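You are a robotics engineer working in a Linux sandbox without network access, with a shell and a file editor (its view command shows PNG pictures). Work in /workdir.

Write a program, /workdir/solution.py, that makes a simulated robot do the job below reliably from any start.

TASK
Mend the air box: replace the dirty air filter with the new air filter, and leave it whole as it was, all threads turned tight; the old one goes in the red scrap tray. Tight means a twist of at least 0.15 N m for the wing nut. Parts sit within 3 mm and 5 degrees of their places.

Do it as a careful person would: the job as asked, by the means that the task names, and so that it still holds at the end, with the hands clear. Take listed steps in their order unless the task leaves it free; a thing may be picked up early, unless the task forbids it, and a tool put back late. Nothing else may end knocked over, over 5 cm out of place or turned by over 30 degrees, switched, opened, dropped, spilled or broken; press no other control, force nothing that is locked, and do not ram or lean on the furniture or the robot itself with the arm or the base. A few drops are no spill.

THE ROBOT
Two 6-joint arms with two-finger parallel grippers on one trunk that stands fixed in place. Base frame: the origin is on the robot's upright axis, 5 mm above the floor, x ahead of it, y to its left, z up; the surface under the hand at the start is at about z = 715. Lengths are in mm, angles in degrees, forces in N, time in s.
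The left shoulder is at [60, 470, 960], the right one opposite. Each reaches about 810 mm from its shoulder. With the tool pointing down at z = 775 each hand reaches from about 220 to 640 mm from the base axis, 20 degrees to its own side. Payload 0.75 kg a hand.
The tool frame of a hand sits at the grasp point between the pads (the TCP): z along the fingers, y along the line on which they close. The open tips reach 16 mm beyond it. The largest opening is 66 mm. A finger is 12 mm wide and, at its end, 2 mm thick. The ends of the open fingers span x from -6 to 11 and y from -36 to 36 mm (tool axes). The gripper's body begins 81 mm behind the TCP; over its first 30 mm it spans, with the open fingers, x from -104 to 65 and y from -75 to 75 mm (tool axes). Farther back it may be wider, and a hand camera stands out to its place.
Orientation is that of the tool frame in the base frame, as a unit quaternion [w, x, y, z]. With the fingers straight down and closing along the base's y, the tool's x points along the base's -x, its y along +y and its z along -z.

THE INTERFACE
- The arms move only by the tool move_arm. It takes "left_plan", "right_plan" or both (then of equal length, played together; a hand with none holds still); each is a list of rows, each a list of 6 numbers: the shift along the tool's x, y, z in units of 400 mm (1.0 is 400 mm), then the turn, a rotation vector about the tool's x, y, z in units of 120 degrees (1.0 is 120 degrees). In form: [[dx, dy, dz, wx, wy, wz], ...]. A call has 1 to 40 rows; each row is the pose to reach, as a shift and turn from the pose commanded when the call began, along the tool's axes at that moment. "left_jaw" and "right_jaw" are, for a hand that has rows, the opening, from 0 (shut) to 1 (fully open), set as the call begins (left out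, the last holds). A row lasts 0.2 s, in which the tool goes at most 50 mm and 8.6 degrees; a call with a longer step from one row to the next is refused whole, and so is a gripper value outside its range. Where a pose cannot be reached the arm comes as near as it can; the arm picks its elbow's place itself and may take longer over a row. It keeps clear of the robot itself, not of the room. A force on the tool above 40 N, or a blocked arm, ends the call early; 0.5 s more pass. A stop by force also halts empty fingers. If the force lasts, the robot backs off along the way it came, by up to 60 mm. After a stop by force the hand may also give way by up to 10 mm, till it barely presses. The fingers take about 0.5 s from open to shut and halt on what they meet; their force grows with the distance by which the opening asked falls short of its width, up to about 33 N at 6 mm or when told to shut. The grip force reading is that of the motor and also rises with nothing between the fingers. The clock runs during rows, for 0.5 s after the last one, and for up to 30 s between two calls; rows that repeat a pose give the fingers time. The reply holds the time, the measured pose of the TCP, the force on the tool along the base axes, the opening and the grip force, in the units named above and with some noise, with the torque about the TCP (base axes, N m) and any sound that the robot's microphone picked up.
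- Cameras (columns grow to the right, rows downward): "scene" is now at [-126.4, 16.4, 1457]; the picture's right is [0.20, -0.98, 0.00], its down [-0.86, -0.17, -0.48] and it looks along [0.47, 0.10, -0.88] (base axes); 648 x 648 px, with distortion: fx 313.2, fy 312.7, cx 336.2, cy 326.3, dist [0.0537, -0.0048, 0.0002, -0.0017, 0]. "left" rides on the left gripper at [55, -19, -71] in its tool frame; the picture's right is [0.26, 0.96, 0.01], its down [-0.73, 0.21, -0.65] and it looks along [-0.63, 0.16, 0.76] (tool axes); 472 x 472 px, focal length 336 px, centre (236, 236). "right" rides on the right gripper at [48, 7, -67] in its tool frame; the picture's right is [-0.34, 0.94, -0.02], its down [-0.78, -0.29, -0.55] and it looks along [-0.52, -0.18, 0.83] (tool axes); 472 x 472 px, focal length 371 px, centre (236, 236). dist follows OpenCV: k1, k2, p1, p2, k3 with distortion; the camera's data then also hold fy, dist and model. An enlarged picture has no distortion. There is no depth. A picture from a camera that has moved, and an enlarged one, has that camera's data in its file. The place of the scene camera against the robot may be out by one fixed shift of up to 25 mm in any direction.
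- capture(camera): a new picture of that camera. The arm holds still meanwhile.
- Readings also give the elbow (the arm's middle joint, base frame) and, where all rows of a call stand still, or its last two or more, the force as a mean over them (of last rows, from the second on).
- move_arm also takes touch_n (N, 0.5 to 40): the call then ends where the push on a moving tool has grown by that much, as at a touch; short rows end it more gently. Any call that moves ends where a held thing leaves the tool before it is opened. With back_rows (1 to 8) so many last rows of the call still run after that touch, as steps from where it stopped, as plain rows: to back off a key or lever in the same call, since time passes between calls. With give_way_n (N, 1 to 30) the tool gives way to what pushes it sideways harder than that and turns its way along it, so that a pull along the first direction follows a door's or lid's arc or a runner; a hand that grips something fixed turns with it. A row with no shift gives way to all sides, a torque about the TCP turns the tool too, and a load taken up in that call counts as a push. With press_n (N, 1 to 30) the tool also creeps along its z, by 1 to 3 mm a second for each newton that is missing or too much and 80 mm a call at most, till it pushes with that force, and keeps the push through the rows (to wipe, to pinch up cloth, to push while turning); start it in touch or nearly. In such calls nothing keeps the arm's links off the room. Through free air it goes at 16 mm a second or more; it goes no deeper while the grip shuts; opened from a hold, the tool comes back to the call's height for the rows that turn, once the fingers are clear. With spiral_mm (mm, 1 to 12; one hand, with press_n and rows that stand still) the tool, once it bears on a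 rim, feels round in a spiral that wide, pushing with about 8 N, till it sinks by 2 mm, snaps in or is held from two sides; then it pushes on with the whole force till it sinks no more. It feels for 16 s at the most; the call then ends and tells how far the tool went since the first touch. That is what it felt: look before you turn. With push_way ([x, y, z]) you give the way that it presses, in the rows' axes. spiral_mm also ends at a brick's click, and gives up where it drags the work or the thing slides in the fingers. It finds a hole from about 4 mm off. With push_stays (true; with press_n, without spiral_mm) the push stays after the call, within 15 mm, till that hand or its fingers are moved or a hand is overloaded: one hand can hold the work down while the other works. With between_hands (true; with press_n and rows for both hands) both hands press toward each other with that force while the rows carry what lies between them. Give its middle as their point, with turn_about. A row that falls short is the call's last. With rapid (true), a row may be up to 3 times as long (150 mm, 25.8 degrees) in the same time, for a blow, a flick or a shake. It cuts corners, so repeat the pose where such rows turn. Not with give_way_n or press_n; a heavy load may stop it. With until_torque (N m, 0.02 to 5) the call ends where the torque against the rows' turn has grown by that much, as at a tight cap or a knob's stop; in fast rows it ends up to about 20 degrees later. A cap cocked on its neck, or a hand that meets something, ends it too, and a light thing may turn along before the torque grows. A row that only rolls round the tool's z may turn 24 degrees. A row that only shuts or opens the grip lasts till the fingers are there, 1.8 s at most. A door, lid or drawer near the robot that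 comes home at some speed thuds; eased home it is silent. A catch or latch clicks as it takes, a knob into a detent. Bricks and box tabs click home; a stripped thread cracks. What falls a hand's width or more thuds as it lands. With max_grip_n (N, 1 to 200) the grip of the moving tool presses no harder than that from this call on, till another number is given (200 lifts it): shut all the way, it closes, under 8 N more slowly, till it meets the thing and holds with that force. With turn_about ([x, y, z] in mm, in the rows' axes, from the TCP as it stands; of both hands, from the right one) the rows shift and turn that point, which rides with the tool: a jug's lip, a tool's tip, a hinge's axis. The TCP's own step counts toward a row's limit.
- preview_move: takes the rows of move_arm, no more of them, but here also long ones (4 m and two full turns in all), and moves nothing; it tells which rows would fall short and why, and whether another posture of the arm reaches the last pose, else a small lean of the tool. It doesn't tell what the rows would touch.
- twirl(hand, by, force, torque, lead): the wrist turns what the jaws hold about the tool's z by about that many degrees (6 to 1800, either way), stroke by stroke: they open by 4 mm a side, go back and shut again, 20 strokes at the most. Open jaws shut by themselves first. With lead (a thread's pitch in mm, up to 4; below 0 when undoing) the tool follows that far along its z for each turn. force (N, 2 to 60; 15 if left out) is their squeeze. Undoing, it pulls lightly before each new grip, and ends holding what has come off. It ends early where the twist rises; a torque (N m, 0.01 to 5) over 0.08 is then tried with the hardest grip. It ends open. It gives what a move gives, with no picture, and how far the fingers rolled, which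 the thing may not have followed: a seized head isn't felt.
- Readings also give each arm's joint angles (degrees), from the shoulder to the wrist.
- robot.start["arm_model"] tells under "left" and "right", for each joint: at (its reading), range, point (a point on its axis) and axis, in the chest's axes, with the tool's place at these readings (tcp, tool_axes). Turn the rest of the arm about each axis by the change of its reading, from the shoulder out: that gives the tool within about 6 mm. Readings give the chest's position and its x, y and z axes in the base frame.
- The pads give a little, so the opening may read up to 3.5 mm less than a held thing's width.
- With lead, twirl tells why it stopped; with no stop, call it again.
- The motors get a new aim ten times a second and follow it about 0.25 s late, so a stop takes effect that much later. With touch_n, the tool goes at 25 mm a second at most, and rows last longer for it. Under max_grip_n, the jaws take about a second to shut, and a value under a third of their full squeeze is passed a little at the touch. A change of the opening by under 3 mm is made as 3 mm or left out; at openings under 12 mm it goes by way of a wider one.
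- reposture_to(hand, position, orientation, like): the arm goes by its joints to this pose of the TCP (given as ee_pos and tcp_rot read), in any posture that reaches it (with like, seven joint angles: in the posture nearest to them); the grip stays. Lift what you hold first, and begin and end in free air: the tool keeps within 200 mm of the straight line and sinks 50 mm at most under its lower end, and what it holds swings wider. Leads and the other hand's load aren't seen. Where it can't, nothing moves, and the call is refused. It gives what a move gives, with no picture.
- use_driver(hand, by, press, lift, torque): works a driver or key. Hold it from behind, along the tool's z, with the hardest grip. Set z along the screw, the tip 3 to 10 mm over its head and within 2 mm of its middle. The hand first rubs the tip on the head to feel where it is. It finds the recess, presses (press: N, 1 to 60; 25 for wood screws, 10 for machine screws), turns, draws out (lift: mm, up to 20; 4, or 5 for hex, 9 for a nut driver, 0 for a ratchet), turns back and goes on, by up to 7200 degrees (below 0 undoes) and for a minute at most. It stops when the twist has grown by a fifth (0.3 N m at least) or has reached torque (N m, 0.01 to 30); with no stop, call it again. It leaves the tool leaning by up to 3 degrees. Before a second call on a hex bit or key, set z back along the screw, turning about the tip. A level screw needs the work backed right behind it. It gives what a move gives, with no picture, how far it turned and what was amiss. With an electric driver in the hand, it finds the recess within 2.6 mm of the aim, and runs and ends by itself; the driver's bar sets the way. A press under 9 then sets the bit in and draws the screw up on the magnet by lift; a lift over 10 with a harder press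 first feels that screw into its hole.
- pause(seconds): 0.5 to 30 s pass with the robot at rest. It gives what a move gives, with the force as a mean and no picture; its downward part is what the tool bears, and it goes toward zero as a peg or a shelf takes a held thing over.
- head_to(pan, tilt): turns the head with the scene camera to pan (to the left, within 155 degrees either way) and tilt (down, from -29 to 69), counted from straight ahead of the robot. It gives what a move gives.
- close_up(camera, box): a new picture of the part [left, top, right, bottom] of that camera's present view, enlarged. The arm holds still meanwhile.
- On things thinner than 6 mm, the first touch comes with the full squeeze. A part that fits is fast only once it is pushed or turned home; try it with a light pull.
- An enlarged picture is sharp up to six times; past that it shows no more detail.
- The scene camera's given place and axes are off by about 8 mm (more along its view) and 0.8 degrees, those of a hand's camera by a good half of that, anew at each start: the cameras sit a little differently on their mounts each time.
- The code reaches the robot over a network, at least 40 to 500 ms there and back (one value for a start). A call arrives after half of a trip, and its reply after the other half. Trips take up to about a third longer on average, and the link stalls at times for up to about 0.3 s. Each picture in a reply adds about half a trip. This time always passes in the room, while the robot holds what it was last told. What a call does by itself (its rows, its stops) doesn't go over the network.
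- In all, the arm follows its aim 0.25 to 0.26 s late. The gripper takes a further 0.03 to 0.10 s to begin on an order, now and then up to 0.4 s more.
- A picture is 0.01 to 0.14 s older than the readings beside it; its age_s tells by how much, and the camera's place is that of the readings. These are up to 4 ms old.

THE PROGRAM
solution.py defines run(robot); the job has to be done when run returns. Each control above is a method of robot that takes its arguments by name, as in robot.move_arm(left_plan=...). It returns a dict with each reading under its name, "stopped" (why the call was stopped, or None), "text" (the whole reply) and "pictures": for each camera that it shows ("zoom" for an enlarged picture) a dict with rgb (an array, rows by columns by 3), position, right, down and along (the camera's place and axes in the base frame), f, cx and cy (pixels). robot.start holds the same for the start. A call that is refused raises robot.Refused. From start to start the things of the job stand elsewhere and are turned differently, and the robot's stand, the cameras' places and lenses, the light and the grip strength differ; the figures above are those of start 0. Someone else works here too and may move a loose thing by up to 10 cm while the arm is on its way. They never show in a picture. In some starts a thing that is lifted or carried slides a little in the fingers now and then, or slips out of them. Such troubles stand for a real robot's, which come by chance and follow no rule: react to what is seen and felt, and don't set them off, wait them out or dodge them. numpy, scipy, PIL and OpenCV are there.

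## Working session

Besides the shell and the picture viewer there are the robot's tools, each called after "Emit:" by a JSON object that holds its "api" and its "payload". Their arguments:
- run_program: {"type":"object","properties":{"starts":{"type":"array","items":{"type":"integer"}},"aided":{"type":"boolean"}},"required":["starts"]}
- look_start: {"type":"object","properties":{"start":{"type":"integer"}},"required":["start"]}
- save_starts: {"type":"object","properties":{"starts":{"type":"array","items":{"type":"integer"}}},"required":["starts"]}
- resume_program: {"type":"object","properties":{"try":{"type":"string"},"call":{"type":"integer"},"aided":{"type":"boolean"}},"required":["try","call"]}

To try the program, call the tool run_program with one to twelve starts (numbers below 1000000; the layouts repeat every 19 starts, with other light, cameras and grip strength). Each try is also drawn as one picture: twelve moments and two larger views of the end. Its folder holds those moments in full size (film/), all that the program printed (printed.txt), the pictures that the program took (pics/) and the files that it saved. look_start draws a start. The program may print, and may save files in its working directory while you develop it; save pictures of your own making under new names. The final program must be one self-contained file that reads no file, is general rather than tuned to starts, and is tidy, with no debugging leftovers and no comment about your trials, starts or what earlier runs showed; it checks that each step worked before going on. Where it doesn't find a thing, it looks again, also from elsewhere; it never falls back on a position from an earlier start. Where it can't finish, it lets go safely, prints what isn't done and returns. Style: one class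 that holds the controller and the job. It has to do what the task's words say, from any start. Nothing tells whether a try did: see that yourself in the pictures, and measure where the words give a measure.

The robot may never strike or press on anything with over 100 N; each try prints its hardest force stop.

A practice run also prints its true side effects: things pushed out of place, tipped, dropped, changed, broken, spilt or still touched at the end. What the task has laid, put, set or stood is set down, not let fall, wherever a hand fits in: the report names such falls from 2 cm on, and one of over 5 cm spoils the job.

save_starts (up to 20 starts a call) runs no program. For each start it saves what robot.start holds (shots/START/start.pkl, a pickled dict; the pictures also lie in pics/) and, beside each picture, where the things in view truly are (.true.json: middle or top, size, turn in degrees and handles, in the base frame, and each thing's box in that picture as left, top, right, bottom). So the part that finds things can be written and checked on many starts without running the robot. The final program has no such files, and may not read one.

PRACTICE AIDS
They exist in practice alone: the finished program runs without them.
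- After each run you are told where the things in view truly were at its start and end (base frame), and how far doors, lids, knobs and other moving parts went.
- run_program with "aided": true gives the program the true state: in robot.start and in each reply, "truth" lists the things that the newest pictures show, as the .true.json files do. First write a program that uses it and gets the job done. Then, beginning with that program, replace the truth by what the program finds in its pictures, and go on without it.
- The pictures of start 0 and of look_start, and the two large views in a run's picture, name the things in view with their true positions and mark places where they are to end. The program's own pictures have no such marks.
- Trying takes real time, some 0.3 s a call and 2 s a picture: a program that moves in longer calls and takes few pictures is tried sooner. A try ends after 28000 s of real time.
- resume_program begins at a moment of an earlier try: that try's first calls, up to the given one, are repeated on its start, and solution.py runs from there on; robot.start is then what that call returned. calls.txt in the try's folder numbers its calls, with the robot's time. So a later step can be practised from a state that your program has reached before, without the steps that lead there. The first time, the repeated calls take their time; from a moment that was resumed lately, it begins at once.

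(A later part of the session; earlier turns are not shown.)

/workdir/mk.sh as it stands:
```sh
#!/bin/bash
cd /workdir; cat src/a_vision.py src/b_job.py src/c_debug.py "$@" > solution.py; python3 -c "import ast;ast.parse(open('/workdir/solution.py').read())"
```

```bash
cd /workdir && sed -n 860,1220p src/b_job.py
```

```text
            self.find(item)
        item.spot = None

    def check_tray(self):
        """Make sure that the tray has stayed where it was."""
        for view in self.views:
            pic = self.close_up(view, self.tray.pose, 150)
            hide(pic, fingers(66) + PALM + placed(self.held.model, self.hold), self.tool())
            pose, quality = match([pic], TRAY, [self.tray.pose], 30, 3, [8, 8, 0.05, 0.1, 0.1, 4])
            if quality > FAIR_FIT and apart(pose, self.tray.pose) < 22:
                return
        self.lose(self.tray)

    def insert(self, item, seat):
        """Line the held part up with its seat and lower it; where it catches, lift it and feel around."""
        def tool_at(offset, height):
            tool = inv(self.link) @ shift(*offset, height) @ self.box.pose @ seat @ inv(self.hold)
            if tilt_of(tool @ DOWN) > item.lean + 4 or norm(turn_of(self.reachable(tool) @ inv(tool))) > 3 + height / 4:
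                raise InterruptedError(f"the {item.name} sits askew in the fingers")
            return tool

        def line_up(offset, height, tolerance):
            for _ in range(4):
                self.settle(tool_at(offset, height), 0.8 * tolerance, 5)
                if not self.observe():
                    return
                if abs((self.tool() - tool_at(offset, height)) @ self.hold @ foot)[:2].max() < tolerance:
                    return

        def seated():
            before = self.hold
            self.sight_hold()
            seen = self.observe()
            if not seen:
                self.hold = min(before, self.hold, key=lambda hold: hold[2, 3])
            error = inv(self.box.pose @ seat) @ self.link @ self.tool() @ self.hold
            aside = seen and norm(error[:2, 3]) > 3
            return max(error[2, 3], (error @ foot)[2].max() - 2) < item.catch / 2 and not aside

        foot = np.c_[item.model[0][0][:28], np.ones(28)].T
        self.link = np.eye(4)
        self.travel(tool_at((0, 0), item.catch + 22), 20)
        height = (self.tool() - tool_at((0, 0), 0))[2, 3]
        self.sight_hold()
        line_up((0, 0), height, 4)
        if self.lower(tool_at((0, 0), item.catch + 8)) > 5:
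            self.box.where = None
            raise InterruptedError(f"the {item.name} met something over its seat")
        for offset in PROBES:
            line_up(offset, item.catch + 3, 0.8)
            self.lower(tool_at(offset, 0), 1)
            if self.start_thread() if item.model is NUT else seated():
                return
            height = (self.link @ self.tool() @ self.hold - self.box.pose @ seat)[2, 3]
            self.move(shift(z=max(item.catch + 5 - height, 4)) @ self.tool(), 3)
        raise InterruptedError(f"the {item.name} does not go into its seat")

    def transfer(self, item, where):
        """Take a thing one leg toward a place; tells whether it is there."""
        if item.where == where:
            return True
        if where != "table":
            self.step_back()
        arm, grasp, goal, kind = self.route(item, where)
        self.use(arm)
        anchor = self.tray if kind == "tray" else self.box
        relative = inv(anchor.pose) @ goal
        if not self.held and kind == "tray":
            self.travel(self.reachable(shift(z=130) @ goal @ grasp @ shift(x=45), goal[:3, 3]))
            self.expect(self.tray, 30, 12)
            self.tray.pose = level(shift(z=(self.box.pose - self.tray.pose)[2, 3]) @ self.tray.pose)
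        if item.model is NUT and item.where == "box":
            self.unscrew(item)
            goal = self.route(item, where)[2]
        elif not self.held:
            hid_box = item.where == "astray" and apart(item.pose, self.box.pose) < 100
            self.pick(item, grasp)
            if hid_box and kind == "box":
                return False
        if kind != "box":
            self.set_down(item, anchor.pose @ relative if kind == "tray" else goal, kind)
            return item.where == where
        self.insert(item, relative)
        self.release()
        if item.model is NUT:
            self.note(self.box, shift(*(item.pose - self.link @ item.pose)[:3, 3]) @ self.box.pose)
            item.where = "box"
        else:
            item.pose = self.link @ item.pose
            self.withdraw()
            self.find(item)
        return item.where == where

    def slide_box(self, way):
        """Slide the shut box over the table by its tube; way is a shift and a turn."""
        ends = self.box.pose, nudged(self.box.pose, way)
        self.use(min(self.arms, key=lambda arm: max(stretch(arm, pose) for pose in ends)))
        self.view_box()
        start = self.box.pose
        heading = np.degrees(np.arctan2(way[1], way[0])) - yaw_of(start)
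        grasps = [shift(z=100) @ turn(z=heading + flip) @ DOWN @ shift(x=-PAD_CENTRE) for flip in (90, 270)]
        self.close_in(self.box, min(grasps, key=lambda grasp: abs(self.roll(start @ grasp))))
        self.jaws(0)
        gripped = self.tool()
        target = nudged(level(gripped @ DOWN) @ DOWN, way, self.box.pose[:3, 3])
        with suppress(InterruptedError):  # friction alone can stop an outstretched arm
            self.move(target, 4)
            self.move(shift(*(target - self.tool())[:2, 3]) @ target, 4)
        way = slide_between(gripped, self.tool())
        self.note(self.box, nudged(self.box.pose, way))
        self.drawn += way
        self.ease()
        self.jaws(66)
        self.withdraw()
        self.view_box(span=25, spin=12)
        self.drawn += slide_between(start, self.box.pose) - way

    # ------------------------------------------------------------ the wing nuts

    def on_nut(self, nut, grasp, way):
        """Of the two upright tool poses for a grasp of a nut, the one that leaves the wrist most roll this way."""
        poses = [level(nut.pose) @ turn(z=flip) @ grasp for flip in (0, 180)]
        return min(poses, key=lambda pose: way * self.roll(pose) + 1000 * (abs(self.roll(pose)) > ROLL_LIMIT - 10))

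    def sight_nut(self, nut, spin):
        """Look at a nut on its stud that should be between the open fingers."""
        nut.pose = level(nut.pose)
        self.expect(nut, 5, spin, 0.3)
        if apart(nut.pose, self.tool()) > 11:
            raise InterruptedError("the air box has moved")

    def face_nut(self, nut, grasp, way):
        """With the fingers round a nut on its stud: open, wind the wrist back, look, and get ready to grip.

        Each grip drags the loose box a little toward the hand, so the hand stays on the side that it came from.
        """
        if self.reading("opening") < WING_SPAN + 11:
            self.jaws(WING_SPAN + 14)
        self.spin(self.roll(self.on_nut(nut, grasp, way)) - self.roll(self.tool()))
        self.sight_nut(nut, 90)
        creep = (nut.pose - self.box.pose @ nut.seat)[:2, 3]
        goal = shift(*np.clip(-0.3 * creep, -1, 1)) @ self.on_nut(nut, grasp, way)
        if abs(self.roll(goal) - self.roll(self.tool())) > 15:
            self.spin(self.roll(goal) - self.roll(self.tool()))
        self.settle(goal)

    def grip_wings(self, nut, way):
        self.face_nut(nut, WING_GRASP, way)
        return self.grip(WING_SPAN)

    def wrench(self, nut, way, strokes):
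        """Inch a nut round by its body, the fingers' edges behind its wings; tells whether it got tight."""
        self.face_nut(nut, nut.grips[0] @ turn(z=22 * way) @ DOWN @ shift(x=-PAD_CENTRE), way)
        if not self.grip(nut.widths[1]):
            return False
        self.ease()
        twists = [0, 0]
        for _ in range(strokes):
            angle = -way * (5 if max(twists[-2:]) < TIGHT / 2 else 2.5)
            step = shift(x=PAD_CENTRE) @ turn(z=angle) @ shift(x=-PAD_CENTRE)
            if self.play([[*step[:3, 3], 0, 0, angle]]) or abs(self.reading("opening") - nut.widths[1]) > 7:
                break
            twists.append(self.reading("ft_torque")[2])
            if np.mean(twists[-3:]) > TIGHT or twists[-1] > 1.35 * TIGHT:
                return True
        return False

    def roll_left(self, way):
        return min(180, ROLL_LIMIT - way * self.roll(self.tool()))

    def centre_camera(self, nut):
        """Refine the camera's place against the roll axis from two looks at a nut, half a turn apart."""
        places = []
        for roll in (90, -90):
            self.spin(roll - self.roll(self.tool()))
            self.sight_nut(nut, 0)
            places.append(apply(nut.pose, [0, 0, 9]))
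        error = self.tool()[:3, :3].T @ (places[1] - places[0]) / 2
        self.arm.mount = shift(*np.clip(-error[:2], -2, 2)) @ self.arm.mount

    def reach_nut(self, nut):
        """Come down round a nut that is on its stud."""
        self.use(min(self.arms, key=lambda arm: stretch(arm, nut.pose)))
        pic = self.view_box()
        self.sight(nut, 4, 90, 0.3, pic)
        grasp = min((self.on_nut(nut, WING_GRASP, way) for way in (1, -1)), key=lambda pose: abs(self.roll(pose)))
        self.travel(shift(z=30) @ grasp)
        self.settle(shift(z=30) @ grasp, 2)
        pic = self.expect(self.box, 6, 0)
        if not self.sight(nut, 6, 90, 0.3, pic):
            nut.where = None
            raise InterruptedError(f"the {nut.name} is not on its stud")
        self.jaws(WING_SPAN + 14)
        grasp = frame((nut.pose @ WING_GRASP)[:3, 3], grasp)
        self.settle(shift(z=18) @ grasp, 1.5)
        self.lower(grasp)
        self.settle(grasp)
        self.centre_camera(nut)

    def unscrew(self, nut):
        """Turn a nut off in half turns and lift it clear of its stud."""
        self.reach_nut(nut)
        if not nut.undone:
            self.wrench(nut, 1, 8)
        for _ in range(30):
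            if not self.grip_wings(nut, 1):
                continue
            hold, angle = inv(self.tool()) @ nut.pose, self.roll_left(1)
            self.ease()
            self.spin(angle)
            nut.pose = self.tool() @ hold
            if not self.holds(WING_SPAN):
                continue
            nut.undone += angle
            if nut.undone > 360 * THREAD + 90:
                low = self.tool()
                self.move(shift(z=8) @ low, 2)
                if (self.tool() - low)[2, 3] > 4:
                    nut.pose, nut.undone = self.tool() @ hold, 0
                    self.take(nut)
                    return
                self.move(low, 2)
        raise RuntimeError(f"the {nut.name} does not come off")

    def start_thread(self):
        """Turn the held nut back and on again, pressed on its stud; tells whether it then holds against a pull."""
        def twist(press, *angles):
            for angle in angles:
                turning = self.hold @ turn(z=middle + angle - self.roll(self.tool())) @ inv(self.hold)
                self.move(shift(z=-press) @ self.tool() @ turning, 2)

        middle = np.clip(self.roll(self.tool()), 45 - ROLL_LIMIT, ROLL_LIMIT - 45)
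        twist(2, 35, 0, -35)
        low = self.tool()
        for pull in (6, 9):
            self.move(shift(z=pull) @ low, 2)
            if self.reading("wrist_force")[2] < -LIGHT_PULL:
                self.move(low, 2)
                return True
            if (self.tool() - low)[2, 3] > 3:
                break
        twist(0, 45)
        self.sight_hold()
        return False

    def screw_on(self, nut):
        """Run a nut down that is on its stud between the open fingers, and tighten it."""
        rises = []
        for _ in range(36):
            if not self.grip_wings(nut, -1):
                continue
            rises.append((nut.pose - self.box.pose @ nut.seat)[2, 3] + THREAD)
            hold, angle = inv(self.tool()) @ nut.pose, self.roll_left(-1)
            if len(rises) < 3 or rises[-1] > rises[0] - 0.7:
                self.move(shift(z=-2) @ self.tool(), 2)
            else:
                self.ease()
            if len(rises) < 2 * THREAD - 2:
                stopped = self.spin(-angle, 15, until_torque=0.15)
            else:
                stopped = any(self.spin(-angle / 2, 3, until_torque=0.1) for _ in range(2))
            nut.pose = self.tool() @ hold
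            if (stopped or not self.holds(WING_SPAN)) and self.wrench(nut, -1, 26):
                break
        else:
            nut.where = None
            raise InterruptedError(f"the {nut.name} does not get tight")
        self.jaws(WING_SPAN + 14)
        self.ease()
        self.withdraw()
        self.sight(self.box, 15)

    def fasten(self, nut):
        """Take a nut one leg toward being tight on its stud; tells whether it is."""
        if nut.where == "box":
            self.reach_nut(nut)
        if not self.transfer(nut, "box"):
            return False
        self.screw_on(nut)
        self.find(nut)
        if nut.where == "box" and (nut.pose - self.box.pose @ nut.seat)[2, 3] > 2.5 - THREAD:
            self.transfer(nut, "table")  # it has jammed before its seat
        return nut.where == "box"

    # ------------------------------------------------------------ the whole job

    def back_off(self):
        """Take empty fingers away from whatever they were at."""
        if self.arm.out and not self.held:
            self.ease()
            self.let_go()
            self.withdraw()

    def persist(self, step, *arguments):
        """Repeat a step till it is done, starting over when a thing slips, is moved or catches."""
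        troubled = False
        for _ in range(10):
            try:
                if troubled:
                    self.back_off()
                for item in self.things:
                    if item.where is None:
                        self.find(item)
                if step(*arguments):
                    return
                troubled = False
            except InterruptedError as trouble:
                print(f"Starting over, as {trouble}.")
                troubled = True
        raise RuntimeError("it failed too often")

    def draw_near(self):
        """Slide the box to where the hands can do the job; tells whether it is there."""
        start, place = self.box.pose, self.working_place()
        if apart(place, start) > 1:
            self.slide_box(np.r_[(place - start)[:3, 3], 0, 0, 0])
        return apart(place, start) <= 1

    def push_back(self):
        """Slide the box back by as much as it was drawn near; tells whether that is done."""
        if max(norm(self.drawn[:2]), abs(self.drawn[5])) > 15:
            self.slide_box(-self.drawn)
            return False
        self.stow()
        return True

    def give_up(self):
        """Put down what is held and take the arm to its rest."""
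        troubles = (InterruptedError, RuntimeError, ValueError, cv2.error, self.robot.Refused)
        with suppress(*troubles):
            if self.held:
                self.transfer(self.held, "table")
        with suppress(*troubles):
            if self.held:
                self.lower(shift(z=(self.box.pose - self.tool() @ self.hold)[2, 3]) @ self.tool())
                self.release()
                self.withdraw()
        with suppress(*troubles):
            self.back_off()
            self.stow()

    def run(self):
        steps = [("find the things", self.survey),
                 ("bring the box within reach", self.draw_near),
                 *((f"take off the {part.name}", self.transfer, part, "table") for part in (*self.nuts, self.cover)),
                 ("put the dirty filter in the scrap tray", self.transfer, self.old, "tray"),
                 *((f"fit the {part.name}", self.transfer, part, "box") for part in (self.new, self.cover)),
                 *((f"tighten the {nut.name}", self.fasten, nut) for nut in self.nuts),
                 ("leave the box where it stood", self.push_back)]
        for index, (_, *step) in enumerate(steps):
            try:
                self.persist(*step)
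            except (RuntimeError, ValueError, cv2.error, self.robot.Refused) as trouble:
                self.give_up()
                print(f"Stopped, as {trouble}. Not done: {'; '.join(step[0] for step in steps[index:])}.")
                return
        print("The new filter is in, the box is shut and tight, and the dirty filter is in the scrap tray.")


def run(robot):
    AirBoxRepair(robot).run()
```

```bash
cd /workdir && cat src/c_debug.py; ls runs | tail -30
```

```text
# ======================= DEBUG =======================
import pickle as _pk, traceback as _tb, time as _time, sys as _sys
np.set_printoptions(precision=1,suppress=True,linewidth=220)
_LOG=open('log.txt','w'); _J=[None]; _N=[0]; _C=[0]; _REC=[]; _P=[0]
def log(*a): print(f'[{_C[0]}]',*[('['+' '.join('%g'%(round(v,1)+0) for v in x)+']') if isinstance(x,np.ndarray) and x.ndim==1 else x for x in a],file=_LOG,flush=True)
def v6(T): return np.r_[T[:3,3],turn_of(T)]
def v4(T): return np.r_[T[:3,3],yaw_of(T),tilt_of(T)]
_picture=picture
def picture(data,*a):
    p=_picture(data,*a); p.rgb=data['rgb']; p.call=_C[0]; p.idx=_P[0]; _P[0]+=1; return p
_match=match
def match(pics,model,guesses,*a):
    t=_time.process_time(); T,q=_match(pics,model,guesses,*a); f=_sys._getframe(1)
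    if f.f_code.co_name.startswith('<'): f=f.f_back
    it=f.f_locals.get('item') or _J[0].held
    tag=f.f_code.co_name+'_'+(it.name.replace(' ','').replace('wing','')[:8] if it else '')
    _shot(pics,model,T,q,tag,guesses[0],_time.process_time()-t); return T,q
_fit=fit
def fit(pics,model,guess,*a):
    T,q=_fit(pics,model,guess,*a); f=_sys._getframe(1)
    if f.f_code.co_name.startswith('watch'): _shot(pics,model,T,q,'wfit_'+('stud' if len(model)==2 else 'nut' if model is NUT else 'box'),guess)
    return T,q
def _shot(pics,model,T,q,tag,g,t=0):
    ims=[]
    for pic in pics:
        im=(255*(pic.rgb[...,::-1]/255.)**.65).astype(np.uint8); im[pic.clear<.5,2]=70; k=708/len(im); im=cv2.resize(im,(708,708),interpolation=cv2.INTER_CUBIC)
        for u in (traced(pic,model,T)[1]+.5)*k-.5:
            if abs(u).max()<5000: cv2.circle(im,tuple(np.round(u*16).astype(int)),16,(0,255,0),-1,cv2.LINE_AA,4)
        ims.append(im)
    cv2.imwrite(f'{_N[0]:03d}_{tag}.jpg',np.hstack(ims)); log(f'  #{_N[0]} {tag} {"".join(p.camera[0] for p in pics)} q {q:.2f}',v4(T),'chg',np.r_[(T-g)[:3,3],turn_of(T@inv(g))],'%.0fs'%t if t>3 else '')
    _REC.append(dict(n=_N[0],tag=tag,T=T,g=g,q=q,model=model,tool=_J[0].tool(),opening=_J[0].reading('opening'),truth=_J[0].state.get('truth'),box=_J[0].box.pose,pics=[dict(call=pic.call,idx=pic.idx,cam=pic.pose,f=pic.focal,c=pic.centre,clear=np.packbits(pic.clear>.5)) for pic in pics])); _N[0]+=1
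def _strip(p):
    if p is None: return None
    w=SimpleNamespace(**{k:v for k,v in vars(p.whole).items() if k not in ('planes','colours','rgb','whole')}); w.clear=np.float16(w.clear); w.whole=w
    return moved(w,p.fix)
def _light(s):
    arms=[SimpleNamespace(**{**vars(a),'view':_strip(a.view)}) for a in s.arms]
    return dict(arms=arms,arm=arms[s.arm.name=='right'],overview=_strip(s.overview),views=[_strip(v) for v in s.views])
def _wrap(name,after=None):
    f=getattr(AirBoxRepair,name)
    def g(self,*a,**k):
        d=[getattr(x,'name',x) for x in a if not isinstance(x,np.ndarray) and not hasattr(x,'planes') and not callable(x)]
        if after is None: log(name,*d,self.arm.name,'t',self.state['time'])
        if name in ('persist','insert','set_down','screw_on','find') and after is None: _pk.dump({k:v for k,v in vars(self).items() if k not in ('robot','state')}|_light(self),open(f'state_{_C[0]}.pk','wb'))
        try: r=f(self,*a,**k)
        except Exception as e:
            if name in ('transfer','screw_on','slide_box','find','survey') and after is None: log('!!',name,repr(e),'\n      TRUTH',_tr(self,'filter','nut','cover','black air','scrap tray'))
            raise
        if after: 
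            t=after(self,r,*a)
            if t is not None: log('  '+name,*t)
        return r
    setattr(AirBoxRepair,name,g)
def _tr(s,*names): return [(t['name'],t['centre'],t['yaw'],t['tilt']) for t in s.state.get('truth',[]) if any(n in t['name'] for n in names)]
for _n in 'persist screw_on slide_box transfer find calibrate unscrew insert set_down check_seated close_in wrench fasten'.split():
    if hasattr(AirBoxRepair,_n): _wrap(_n)
_wrap('route',lambda s,r,*a:(a[0].name,r[0].name,'lean %.0f'%tilt_of(r[1]@DOWN),v4(r[2]),r[3]) if _sys._getframe(2).f_code.co_name!='reserve_spots' else None)
_wrap('working_place',lambda s,r:(v4(s.box.pose),v4(r),[None if p.spot is None else v4(p.spot)[[0,1,3]] for p in s.parts]))
_wrap('lower',lambda s,r,*a:('%.1f'%r,'xy',(s.tool()-a[0])[:2,3],s.reading('wrist_force')) if len(a)>1 or r>3 else None)
_wrap('grip',lambda s,r,*a:(s.reading('opening'),s.reading('finger_force'),s.tool()[:3,3]) if a[0]!=30 or not r else None)
_wrap('play',lambda s,r,*a:('W o',s.reading('opening'),'T',s.reading('ft_torque')[2],'F',s.reading('wrist_force'),apply(s.tool(),[4.5,0,0])) if _sys._getframe(2).f_code.co_name=='wrench' else None)
def print(*a,**k):
    import builtins
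    if k or a==('CRASH',): builtins.print(*a,**k)
    else: log('PRINT',*a)
_wrap('sight_hold',lambda s,r,*a:(r,v6(s.hold@s.held.grips[0]@DOWN)[:3],'tilt',lean_of(s.hold@DOWN)[:2]))
def _rel(s,it):
    tr=s.state.get('truth',[]); b=[t for t in tr if t['name']=='black air box']; out=[]
    for t in tr:
        if b and it.name.split()[0].replace('first','wing').replace('second','wing') in t['name']:
            out.append(np.r_[apply(turn(z=-yaw_of(s.box.pose)-wrap(b[0]['yaw']-yaw_of(s.box.pose),180)),np.subtract(t['centre'],b[0]['centre']))+[0,0,45.6]-(it.seat@it.middle)[:3,3],wrap(t['yaw']-b[0]['yaw'],180),t['tilt']])
    return min(out,key=lambda v:norm(v[:3])) if out else ''
_wrap('observe',lambda s,r,*a:(r,v4(inv(s.box.pose@s.held.seat)@s.link@s.tool()@s.hold),'true',_rel(s,s.held),'link',(s.link@s.tool()-s.tool())[:3,3]))
_wrap('find',lambda s,r,it:(it.where,) if it.seat is None else (it.where,v4(inv(s.box.pose@it.seat)@it.pose),'true',_rel(s,it)))
_wrap('centre_camera',lambda s,r,*a:(s.arm.mount[:3,3],turn_of(s.arm.skew)))
_wrap('calibrate',lambda s,r,*a:(s.arm.mount[:3,3],turn_of(s.arm.skew)))
_wrap('spin',lambda s,r,*a:('%.0f'%a[0],'q6',s.reading('joint angles')[6],'o',s.reading('opening'),'T',s.reading('ft_torque')[2],'F',s.reading('wrist_force'),s.tool()[:3,3]) if s.reading('opening')<36 else None)
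_wrap('settle',lambda s,r,*a:('poor',v6(inv(s.reachable(a[0]))@s.tool())) if norm((inv(s.reachable(a[0]))@s.tool())[:3,3]*[1,1,.6])>(a[1] if len(a)>1 else 1) else None)
_call=AirBoxRepair.call
def _c(self,control,**k):
    r=_call(self,control,**k); _C[0]+=1
    ex=[l for l in r['text'].split('\n') if l and not l.startswith(('time','left_','right_','chest','head pan','taken','stops so far')) and 'joints allow' not in l] if control=='move_arm' else []
    if ex or r['stopped']: log('  TEXT',r['stopped'],ex)
    return r
AirBoxRepair.call=_c
_TR=[]; _move=AirBoxRepair.move
def _m(self,goal,pace=30,learn=False):
    q0=self.joints(); b=self.arm.bias.copy()
    try: _move(self,goal,pace,learn)
    finally:
        q1=self.joints(); _TR.append(dict(c=_C[0],by=_sys._getframe(1).f_code.co_name,arm=self.arm.name,q0=q0,q1=q1,qt=backward(self.arm,within_reach(self.arm,self.as_read(goal)),q1),qa=backward(self.arm,self.arm.command,q1),bias=b,F=self.reading('wrist_force'),T=self.reading('ft_torque'),J=forward(self.arm,q1)[1],miss=(self.tool()-goal)[:3,3],held=self.held and self.held.name))
AirBoxRepair.move=_m
_wrap('move',lambda s,r,*a:('ST',s.reading('wrist_force'),(s.tool()-a[0])[:3,3],'true',_rel(s,s.held)) if _sys._getframe(2).f_code.co_name=='start_thread' else None)
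_wrap('start_thread',lambda s,r:(r,))
def _restore(job,folder,n,start):
    st=_pk.load(open(f'/workdir/runs/{folder}/state_{n}.pk','rb')); vars(job).update(st)
    for x in job.filters: x.model=FILTER
    for x in job.nuts: x.model=NUT
    for p in [job.overview]+job.views+[a.view for a in job.arms]: p.clear=p.whole.clear=np.float32(p.whole.clear)
def run(robot):
    if 'arm_model' not in robot.start or 'scene' not in robot.start.get('pictures',{}):
        st=_pk.load(open('/workdir/shots/3/start.pkl','rb')); robot.start.setdefault('arm_model',st['arm_model']); robot.start['pictures']=st['pictures']
    job=_J[0]=AirBoxRepair(robot); t=_time.time()
    try: _main(job)
    except Exception: log(''.join(l for l in _tb.format_exc().splitlines(True) if not set(l.strip())<=set('~^') and ', in g' not in l and 'r=f(self' not in l)); print('CRASH')
    finally: _pk.dump(_REC,open('rec.pk','wb')); _pk.dump(_TR,open('trace.pk','wb')); log('END real %.0f cpu %.0f mem %.0f'%(_time.time()-t,_time.process_time(),__import__('resource').getrusage(0).ru_maxrss/1e3))
def _main(job): job.run()
038_start118
038_start119
038_start120
038_start121
038_start122
038_start123
039_start115
039_start124
039_start125
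039_start126
039_start127
039_start128
039_start129
039_start130
039_start133
039_start134
039_start137
039_start141
040_start142
040_start143
040_start144
040_start145
040_start146
040_start147
040_start148
040_start149
040_start150
040_start151
040_start152
040_start153
```

```bash
cd /workdir && ls runs/040_start150 runs/040_start150/film; cat runs/040_start150/printed.txt; ls runs/040_start150/pics | grep png | tail -70 | tr '\n' ' '; tail -30 runs/040_start150/calls.txt | cut -c1-150
```

```text
runs/040_start150:
calls.txt
film
film.png
pics
printed.txt
solution.py

runs/040_start150/film:
00_0s.png
01_23s.png
02_55s.png
03_85s.png
04_109s.png
05_140s.png
06_185s.png
07_230s.png
08_286s.png
09_352s.png
10_460s.png
11_553s.png
Starting over, as the cover slipped out of the fingers.
Stopped, as cannot find the cover. Not done: take off the cover; put the dirty filter in the scrap tray; fit the new filter; fit the cover; tighten the first wing nut; tighten the second wing nut; leave the box where it stood.
255_left.png 261_left.png 268_left.png 276_left.png 283_left.png 289_left.png 297_left.png 303_left.png 309_left.png 316_left.png 324_left.png 332_left.png 344_left.png 348_left.png 350_left.png 370_left.png 371_zoom.png 372_zoom.png 373_zoom.png 375_zoom.png 376_zoom.png 377_zoom.png 378_zoom.png 379_zoom.png 380_zoom.png 381_zoom.png 382_zoom.png 383_zoom.png 384_zoom.png 385_zoom.png 386_zoom.png 387_zoom.png 388_zoom.png 389_zoom.png 390_zoom.png 391_zoom.png 392_zoom.png 393_zoom.png 394_zoom.png 395_zoom.png 396_zoom.png 398_zoom.png 399_zoom.png 400_zoom.png 402_zoom.png 403_zoom.png 404_zoom.png 405_zoom.png 406_zoom.png 407_zoom.png 408_zoom.png 409_zoom.png 410_zoom.png 411_zoom.png 412_zoom.png 413_zoom.png 414_zoom.png 415_zoom.png 416_zoom.png 417_zoom.png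 418_zoom.png 419_zoom.png 421_zoom.png 422_zoom.png 423_zoom.png 424_zoom.png 425_zoom.png 426_zoom.png 427_zoom.png 428_zoom.png 353 485.4 s close_up
354 485.5 s close_up
355 485.7 s close_up
356 513.1 s close_up
357 513.3 s close_up
358 513.4 s close_up
359 518.0 s close_up
360 518.1 s close_up
361 518.3 s close_up
362 522.8 s close_up
363 523.0 s close_up
364 523.3 s close_up
365 527.4 s close_up
366 527.5 s close_up
367 527.7 s close_up
368 532.2 s close_up
369 532.4 s close_up
370 532.5 s close_up
371 537.7 s close_up
372 537.8 s close_up
373 538.0 s close_up
374 542.8 s close_up
375 542.9 s close_up
376 543.0 s close_up
377 547.7 s close_up
378 547.9 s close_up
379 548.0 s close_up
380 552.4 s close_up
381 552.6 s close_up
382 552.7 s close_up
```

```bash
cd /workdir && cat runs/040_start145/printed.txt; wc -l runs/040_start145/calls.txt; cat dev/off2.py; cat dev/mont.py; cat dev/st.py
```

```text
Stopped, as it failed too often. Not done: bring the box within reach; take off the first wing nut; take off the second wing nut; take off the cover; put the dirty filter in the scrap tray; fit the new filter; fit the cover; tighten the first wing nut; tighten the second wing nut; leave the box where it stood.
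273 runs/040_start145/calls.txt
import sys,glob,re
sys.path.insert(0,'/workdir/dev')
exec(open('/workdir/dev/off.py').read().split("if __name__")[0])
from multiprocessing import Pool
cv2.setNumThreads(1)
def one(run):
    import io,contextlib
    ns=sorted(int(f.split('_')[-1][:-3]) for f in glob.glob(f'/workdir/runs/{run}/state_*.pk'))
    s=load(run,ns[1]); o=io.StringIO()
    with contextlib.redirect_stdout(o):
        try:
            p=s.working_place(); print(run,'drag',(p-s.box.pose)[:2,3]); s.note(s.box,p)
            for it,w in ((s.old,'tray'),(s.new,'box')):
                for k in range(3):
                    a,g,goal,kind=s.route(it,w); s.arm=a
                    print('   ',it.name,a.name,kind,'lean %.0f %.0f'%tuple(tilt_of(s.reachable(x@g)@DOWN) for x in (it.pose,goal)),end=';')
                    if kind==w: break
                    it.pose,it.where=goal,'table'
        except Exception as e: print(run,repr(e))
    return o.getvalue()
if __name__=='__main__':
    runs={}
    for d in sorted(glob.glob('/workdir/runs/0[123]*_start*')):
        r=d.split('/')[-1]
        if r[:3] in sys.argv[1:]: runs[int(r.split('start')[1])]=r
    with Pool(4) as P:
        for t in P.imap(one,[runs[k] for k in sorted(runs)]): print(t.replace('\n',' '))
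import sys,cv2,numpy as np
def mont(files,out,cols=3,size=None,labels=True):
    ims=[cv2.imread(f) if isinstance(f,str) else f for f in files]
    if size is None: size=max(i.shape[1] for i in ims)
    r=[]
    for f,i in zip(files,ims):
        s=size/max(i.shape[:2]); j=cv2.resize(i,None,fx=s,fy=s,interpolation=cv2.INTER_AREA if s<1 else cv2.INTER_CUBIC)
        c=np.zeros((size,size,3),np.uint8); c[:j.shape[0],:j.shape[1]]=j[:size,:size]
        if labels and isinstance(f,str): cv2.putText(c,'/'.join(f.split('/')[-3:])[-40:],(3,14),0,0.45,(0,255,255),1)
        r.append(c)
    while len(r)%cols: r.append(np.zeros_like(r[0]))
    cv2.imwrite(out,np.vstack([np.hstack(r[i:i+cols]) for i in range(0,len(r),cols)]))
if __name__=='__main__':
    mont(sys.argv[4:],sys.argv[1],int(sys.argv[2]),int(sys.argv[3]))
import sys,glob,re
for d in sorted(glob.glob(f'/workdir/runs/{sys.argv[1]}_*'),key=lambda x:int(x.split('start')[-1])):
    L=open(d+'/log.txt').read().split('\n')
    print('==',d.split('/')[-1],L[-2][:60])
    oor=0;ins=[];tw=[];cur=None
    for i,l in enumerate(L):
        if '] insert' in l: cur=[l.split()[2][:3],0]; ins.append(cur)
        if re.match(r'\[\d+\] (check_seated|screw_on|!!|transfer)',l): cur=None
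        if cur and '  lower' in l: cur[1]+=1
        if '] wrench' in l and ' -1 ' in l:
            t=[]
            for m in L[i+1:]:
                if re.match(r'\[\d+\] \w',m): break
                x=re.search(r'play W .* T (\S+)',m)
                if x: t.append(float(x.group(1)))
            tw.append((len(t),t[-3:]))
        if '!!' in l or 'Error' in l: print('   ',l.replace('InterruptedError','')[:130])
        if 'out of reach' in l: oor+=1
        elif 'TEXT' in l and 'torque grew' not in l and 'left the tool' not in l and 'passed its limit' not in l: print('   ',l[:130])
    print('    ins',ins,'tw',tw,'oor',oor)
```

```bash
cd /workdir && P=runs/040_start150/pics; python3 dev/mont.py /tmp/m.png 4 450 runs/040_start150/film/11_553s.png $P/371_zoom.png $P/373_zoom.png $P/376_zoom.png $P/378_zoom.png $P/379_zoom.png $P/380_zoom.png $P/381_zoom.png $P/382_zoom.png $P/383_zoom.png $P/384_zoom.png $P/385_zoom.png
```

```text
(no output)
```

View /tmp/m.png

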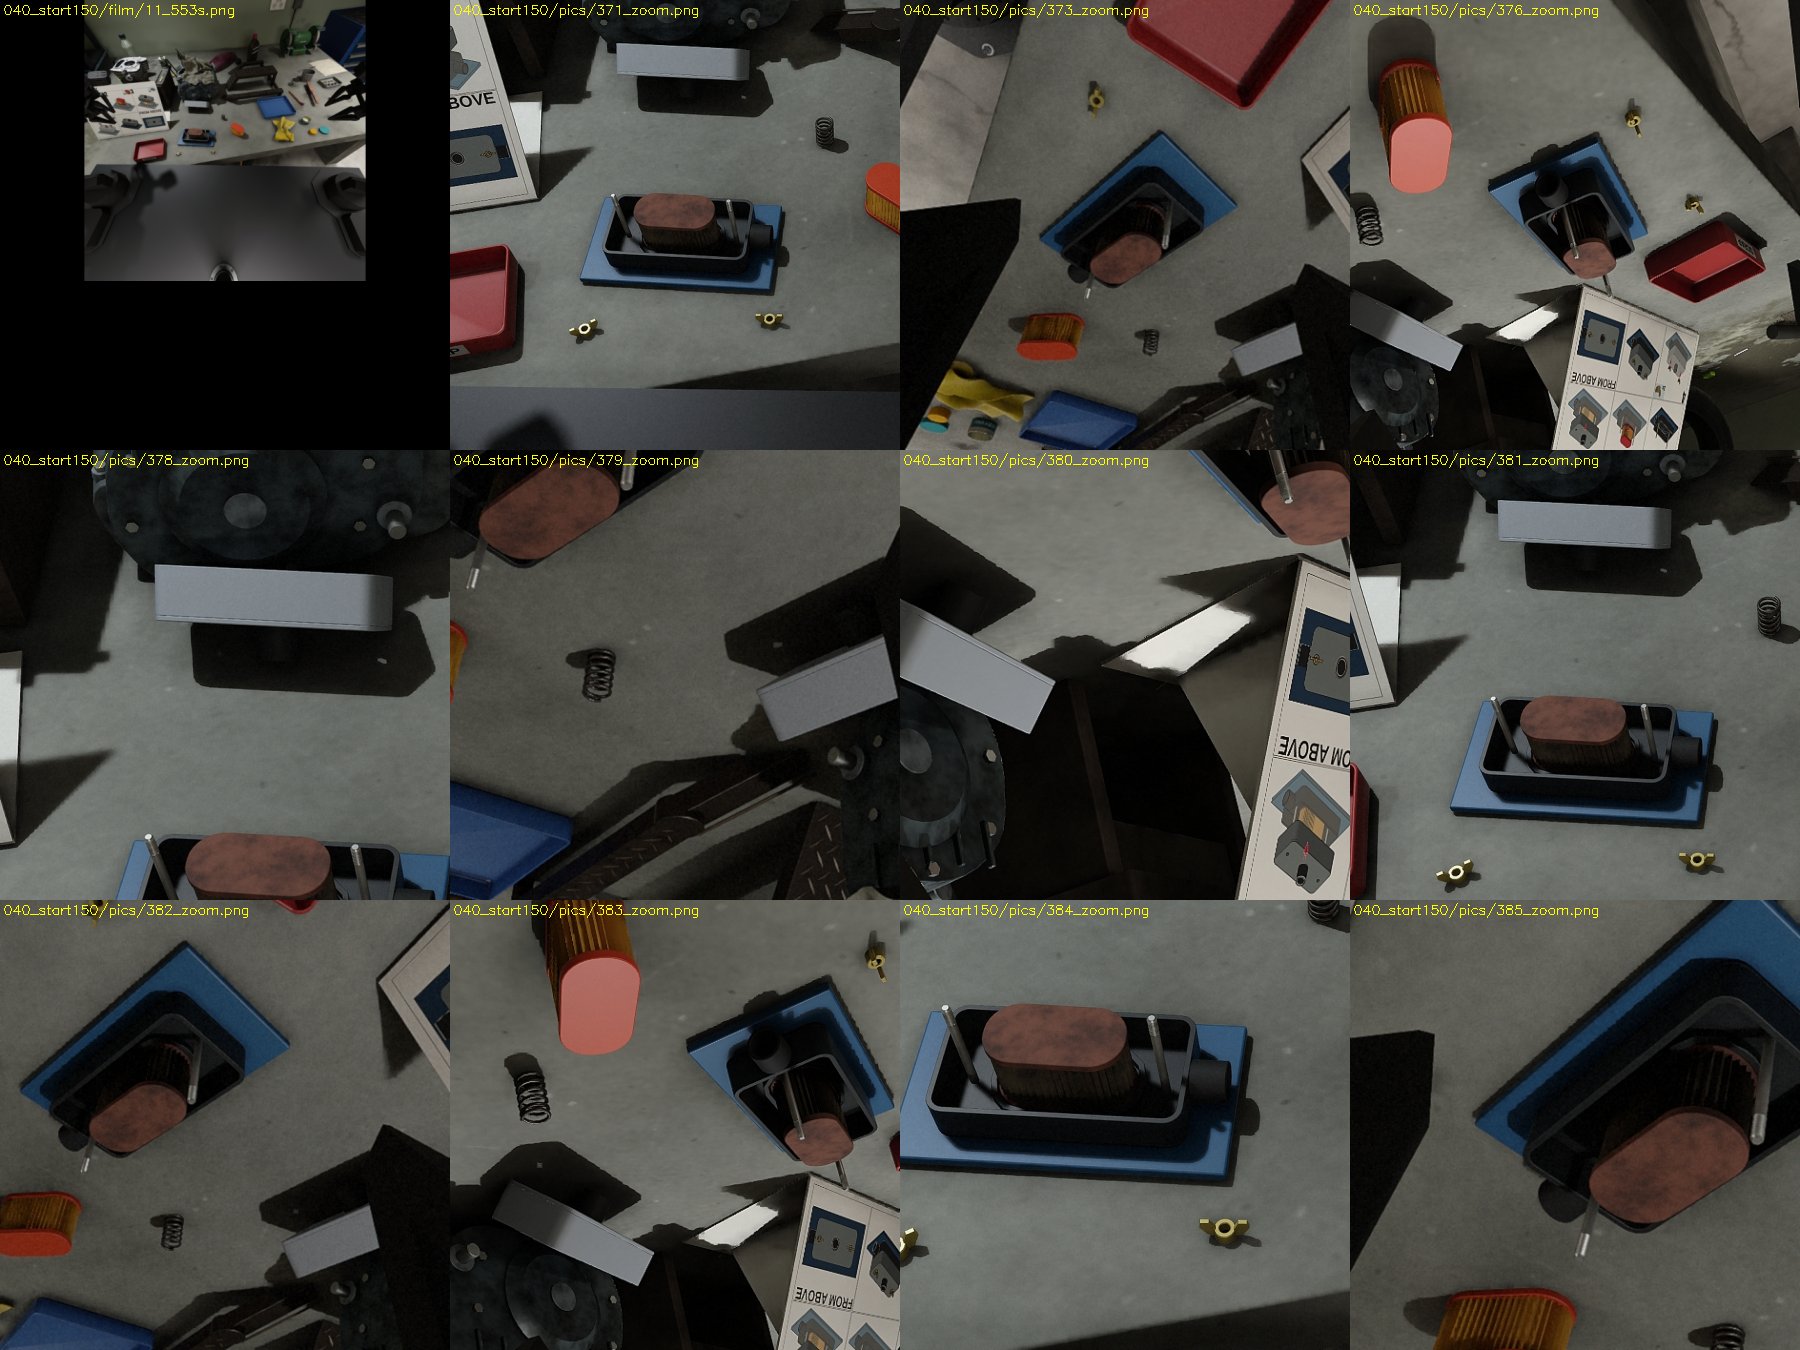

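```bash
cd /workdir && grep -l "cover slipped" runs/*/log.txt runs/*/printed.txt 2>/dev/null | wc -l; ls -d runs/*_start* | wc -l; for f in $(grep -l "cover slipped" runs/*/log.txt); do echo "$f $(grep -A1 '!!.*cover slipped' $f | grep -o "('[a-z ]*cover', [^)]*)" | head -1) | $(grep -m1 -A400 '!!.*cover slipped' $f | grep -m1 '\]   find' | cut -c1-120)"; done
```

```text
11
182
runs/018_start5/log.txt ('grey air box cover', [510.0, -181.0, 748.0], -140.0, 0) | 
runs/027_start14/log.txt ('grey air box cover', [529.0, -250.0, 772.0], 44.0, 90) | 
runs/030_start21/log.txt ('grey air box cover', [381.0, -38.0, 753.0], -96.0, 0) | [531]   find astray [-4.3 -105.2 -40.2 -1.5 0.2] true [-2.9 -104.7 -40.4 -1 0]
runs/033_start51/log.txt ('grey air box cover', [401.0, 107.0, 803.0], -41.0, 0) | [419]   find astray [2.8 -0.4 15.2 -0.9 1] true [3.5 -1 15.6 -1 0]
runs/034_start64/log.txt ('grey air box cover', [401.0, -71.0, 786.0], -175.0, 0) | [404]   find astray [-1.8 -0.2 3.3 0.3 1.7] true [0.1 1 0.6 1 0]
runs/034_start69/log.txt ('grey air box cover', [449.0, -73.0, 797.0], -47.0, 0) | [431]   find box [0.5 -0.6 1.1 -0.2 0.6] true [0 0 0.6 0 0]
runs/034_start72/log.txt ('grey air box cover', [439.0, -385.0, 750.0], -171.0, 0) | [574]   find astray [-318.9 -187.1 -38.3 -56.4 0.5] true [-318.2 -187.6 -39.4 -57 0]
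runs/037_start107/log.txt ('grey air box cover', [451.0, -71.0, 804.0], -44.0, 4) | [417]   find astray [0 -5 2.9 -0.3 5] true [0 -1.4 3.6 0 4]
```

```bash
cd /workdir && ./mk.sh && cat dev/off.py
```

```text
import pickle,sys,time,numpy as np
exec(open('/workdir/src/a_vision.py').read()+open('/workdir/src/b_job.py').read())
np.set_printoptions(precision=1,suppress=True,linewidth=200)
def v4(T): return np.r_[T[:3,3],yaw_of(T),tilt_of(T)]
def load(run,n):
    k=int(run.split('start')[1]); s=AirBoxRepair(SimpleNamespace(start=pickle.load(open(f'/workdir/shots/{k if k<38 else k%19}/start.pkl','rb'))))
    st=pickle.load(open(f'/workdir/runs/{run}/state_{n}.pk','rb'))
    for a,b in zip(s.arms,st['arms']): a.bias,a.skew,a.mount,a.shoulder=b.bias,b.skew,b.mount,b.shoulder
    for a,b in zip(s.things,st['things']): a.pose,a.where,a.spot=b.pose,b.where,b.spot
    s.table,s.tall,s.drawn=st['table'],st['tall'],st['drawn']; s.overview=SimpleNamespace(pose=shift(-126,16,1457)); return s
def show(s,it,where):
    t=time.time()
    try: a,g,goal,kind=s.route(it,where); print(it.name,where,a.name,'lean %.0f -> %.0f'%(tilt_of(it.pose@g@DOWN),tilt_of(goal@g@DOWN)),v4(it.pose),v4(goal),kind,'%.1fs'%(time.time()-t)); return goal
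    except RuntimeError as e: print(e,v4(it.pose))
if __name__=='__main__':
    s=load('018_start7',433)
    show(s,s.new,'box'); show(s,s.cover,'box'); show(s,s.nuts[0],'box')
    for run,n in (('018_start7',433),('018_start2',408)):
      s=load(run,n)
      for it,t in ((s.nuts[0],122),(s.nuts[1],122),(s.new,90)):
        p0=shift(*it.pose[:2,3],s.box.pose[2,3]) if it.where!='box' else shift(410,-220,s.box.pose[2,3])
        for yaw in (0,90,180,270):
            it.pose=p0@turn(z=yaw)@resting(it.model,turn(t)); it.where='astray'
            g=show(s,it,'box')
            if g is not None and tilt_of(g)>60: it.pose=g; print('   ',end=''); show(s,it,'box')
```

Emit:
{"api": "run_program", "payload": {"starts": [145,150], "aided": true}}

```text
start 145: the program ran to its end; ended at 463 s after 296 calls; force stops 0; side effects: none; picture: runs/041_start145/film.png
truly, at the start (base frame, mm): black air box middle [472.0, -32.0, 757.0], turned -36.0 degrees; new air filter middle [598.0, -306.0, 740.0], turned -180.0 degrees; grey air box cover middle [472.0, -32.0, 785.0], turned -36.0 degrees; wing nut middle [420.0, 5.0, 800.0], turned -36.0 degrees; wing nut middle [524.0, -70.0, 800.0], turned -36.0 degrees; scrap top [364.0, 243.0, 716.0], turned -66.0 degrees; red scrap tray middle [364.0, 243.0, 729.0], turned -66.0 degrees; valve spring middle [684.0, -133.0, 731.0], turned -37.0 degrees; air box leaflet middle [590.0, 386.0, 845.0], turned -82.0 degrees
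truly, at the end (base frame, mm): black air box middle [424.0, -50.0, 757.0], turned -34.0 degrees; new air filter middle [598.0, -306.0, 740.0], turned -180.0 degrees; grey air box cover middle [424.0, -50.0, 785.0], turned -34.0 degrees; wing nut middle [371.0, -14.0, 800.0], turned -34.0 degrees; wing nut middle [477.0, -86.0, 800.0], turned -34.0 degrees; scrap top [364.0, 243.0, 716.0], turned -66.0 degrees; red scrap tray middle [364.0, 243.0, 729.0], turned -66.0 degrees; air box leaflet middle [590.0, 386.0, 845.0], turned -82.0 degrees; yellow cloth middle [437.0, -574.0, 729.0], its own corners [[373.0, -519.0, 713.0], [421.0, -605.0, 713.0], [536.0, -645.0, 713.0], [545.0, -532.0, 722.0]], 24% lying open

start 150: the program ran to its end; ended at 1390 s after 968 calls; force stops 0; side effects: none; picture: runs/041_start150/film.png
truly, at the start (base frame, mm): black air box middle [415.0, 191.0, 758.0], turned -93.0 degrees; new air filter middle [462.0, -64.0, 741.0], turned -128.0 degrees; grey air box cover middle [415.0, 191.0, 786.0], turned -93.0 degrees; wing nut middle [419.0, 255.0, 801.0], turned -93.0 degrees; wing nut middle [412.0, 127.0, 801.0], turned -93.0 degrees; scrap top [316.0, 448.0, 717.0], turned -77.0 degrees; valve spring middle [583.0, 30.0, 732.0], turned -32.0 degrees; red scrap tray middle [316.0, 448.0, 730.0], turned -77.0 degrees; air box leaflet middle [530.0, 609.0, 846.0], turned -78.0 degrees; T-handle scraper middle [770.0, 467.0, 907.0], turned -179.0 degrees; cream-handled pick middle [775.0, 441.0, 906.0], turned -2.0 degrees; cylinder head middle [779.0, 602.0, 953.0], turned -86.0 degrees
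truly, at the end (base frame, mm): black air box middle [411.0, 194.0, 758.0], turned -93.0 degrees; grey air box cover middle [410.0, 194.0, 786.0], turned -93.0 degrees; wing nut middle [414.0, 258.0, 801.0], turned 138.0 degrees; wing nut middle [408.0, 130.0, 801.0], turned 122.0 degrees; dirty air filter middle [318.0, 443.0, 745.0], turned -78.0 degrees; scrap top [316.0, 448.0, 717.0], turned -77.0 degrees; red scrap tray middle [316.0, 448.0, 730.0], turned -77.0 degrees; air box leaflet middle [530.0, 609.0, 846.0], turned -78.0 degrees; yellow cloth middle [465.0, -365.0, 730.0], its own corners [[396.0, -318.0, 714.0], [453.0, -398.0, 714.0], [572.0, -425.0, 714.0], [568.0, -312.0, 723.0]], 24% lying open
```

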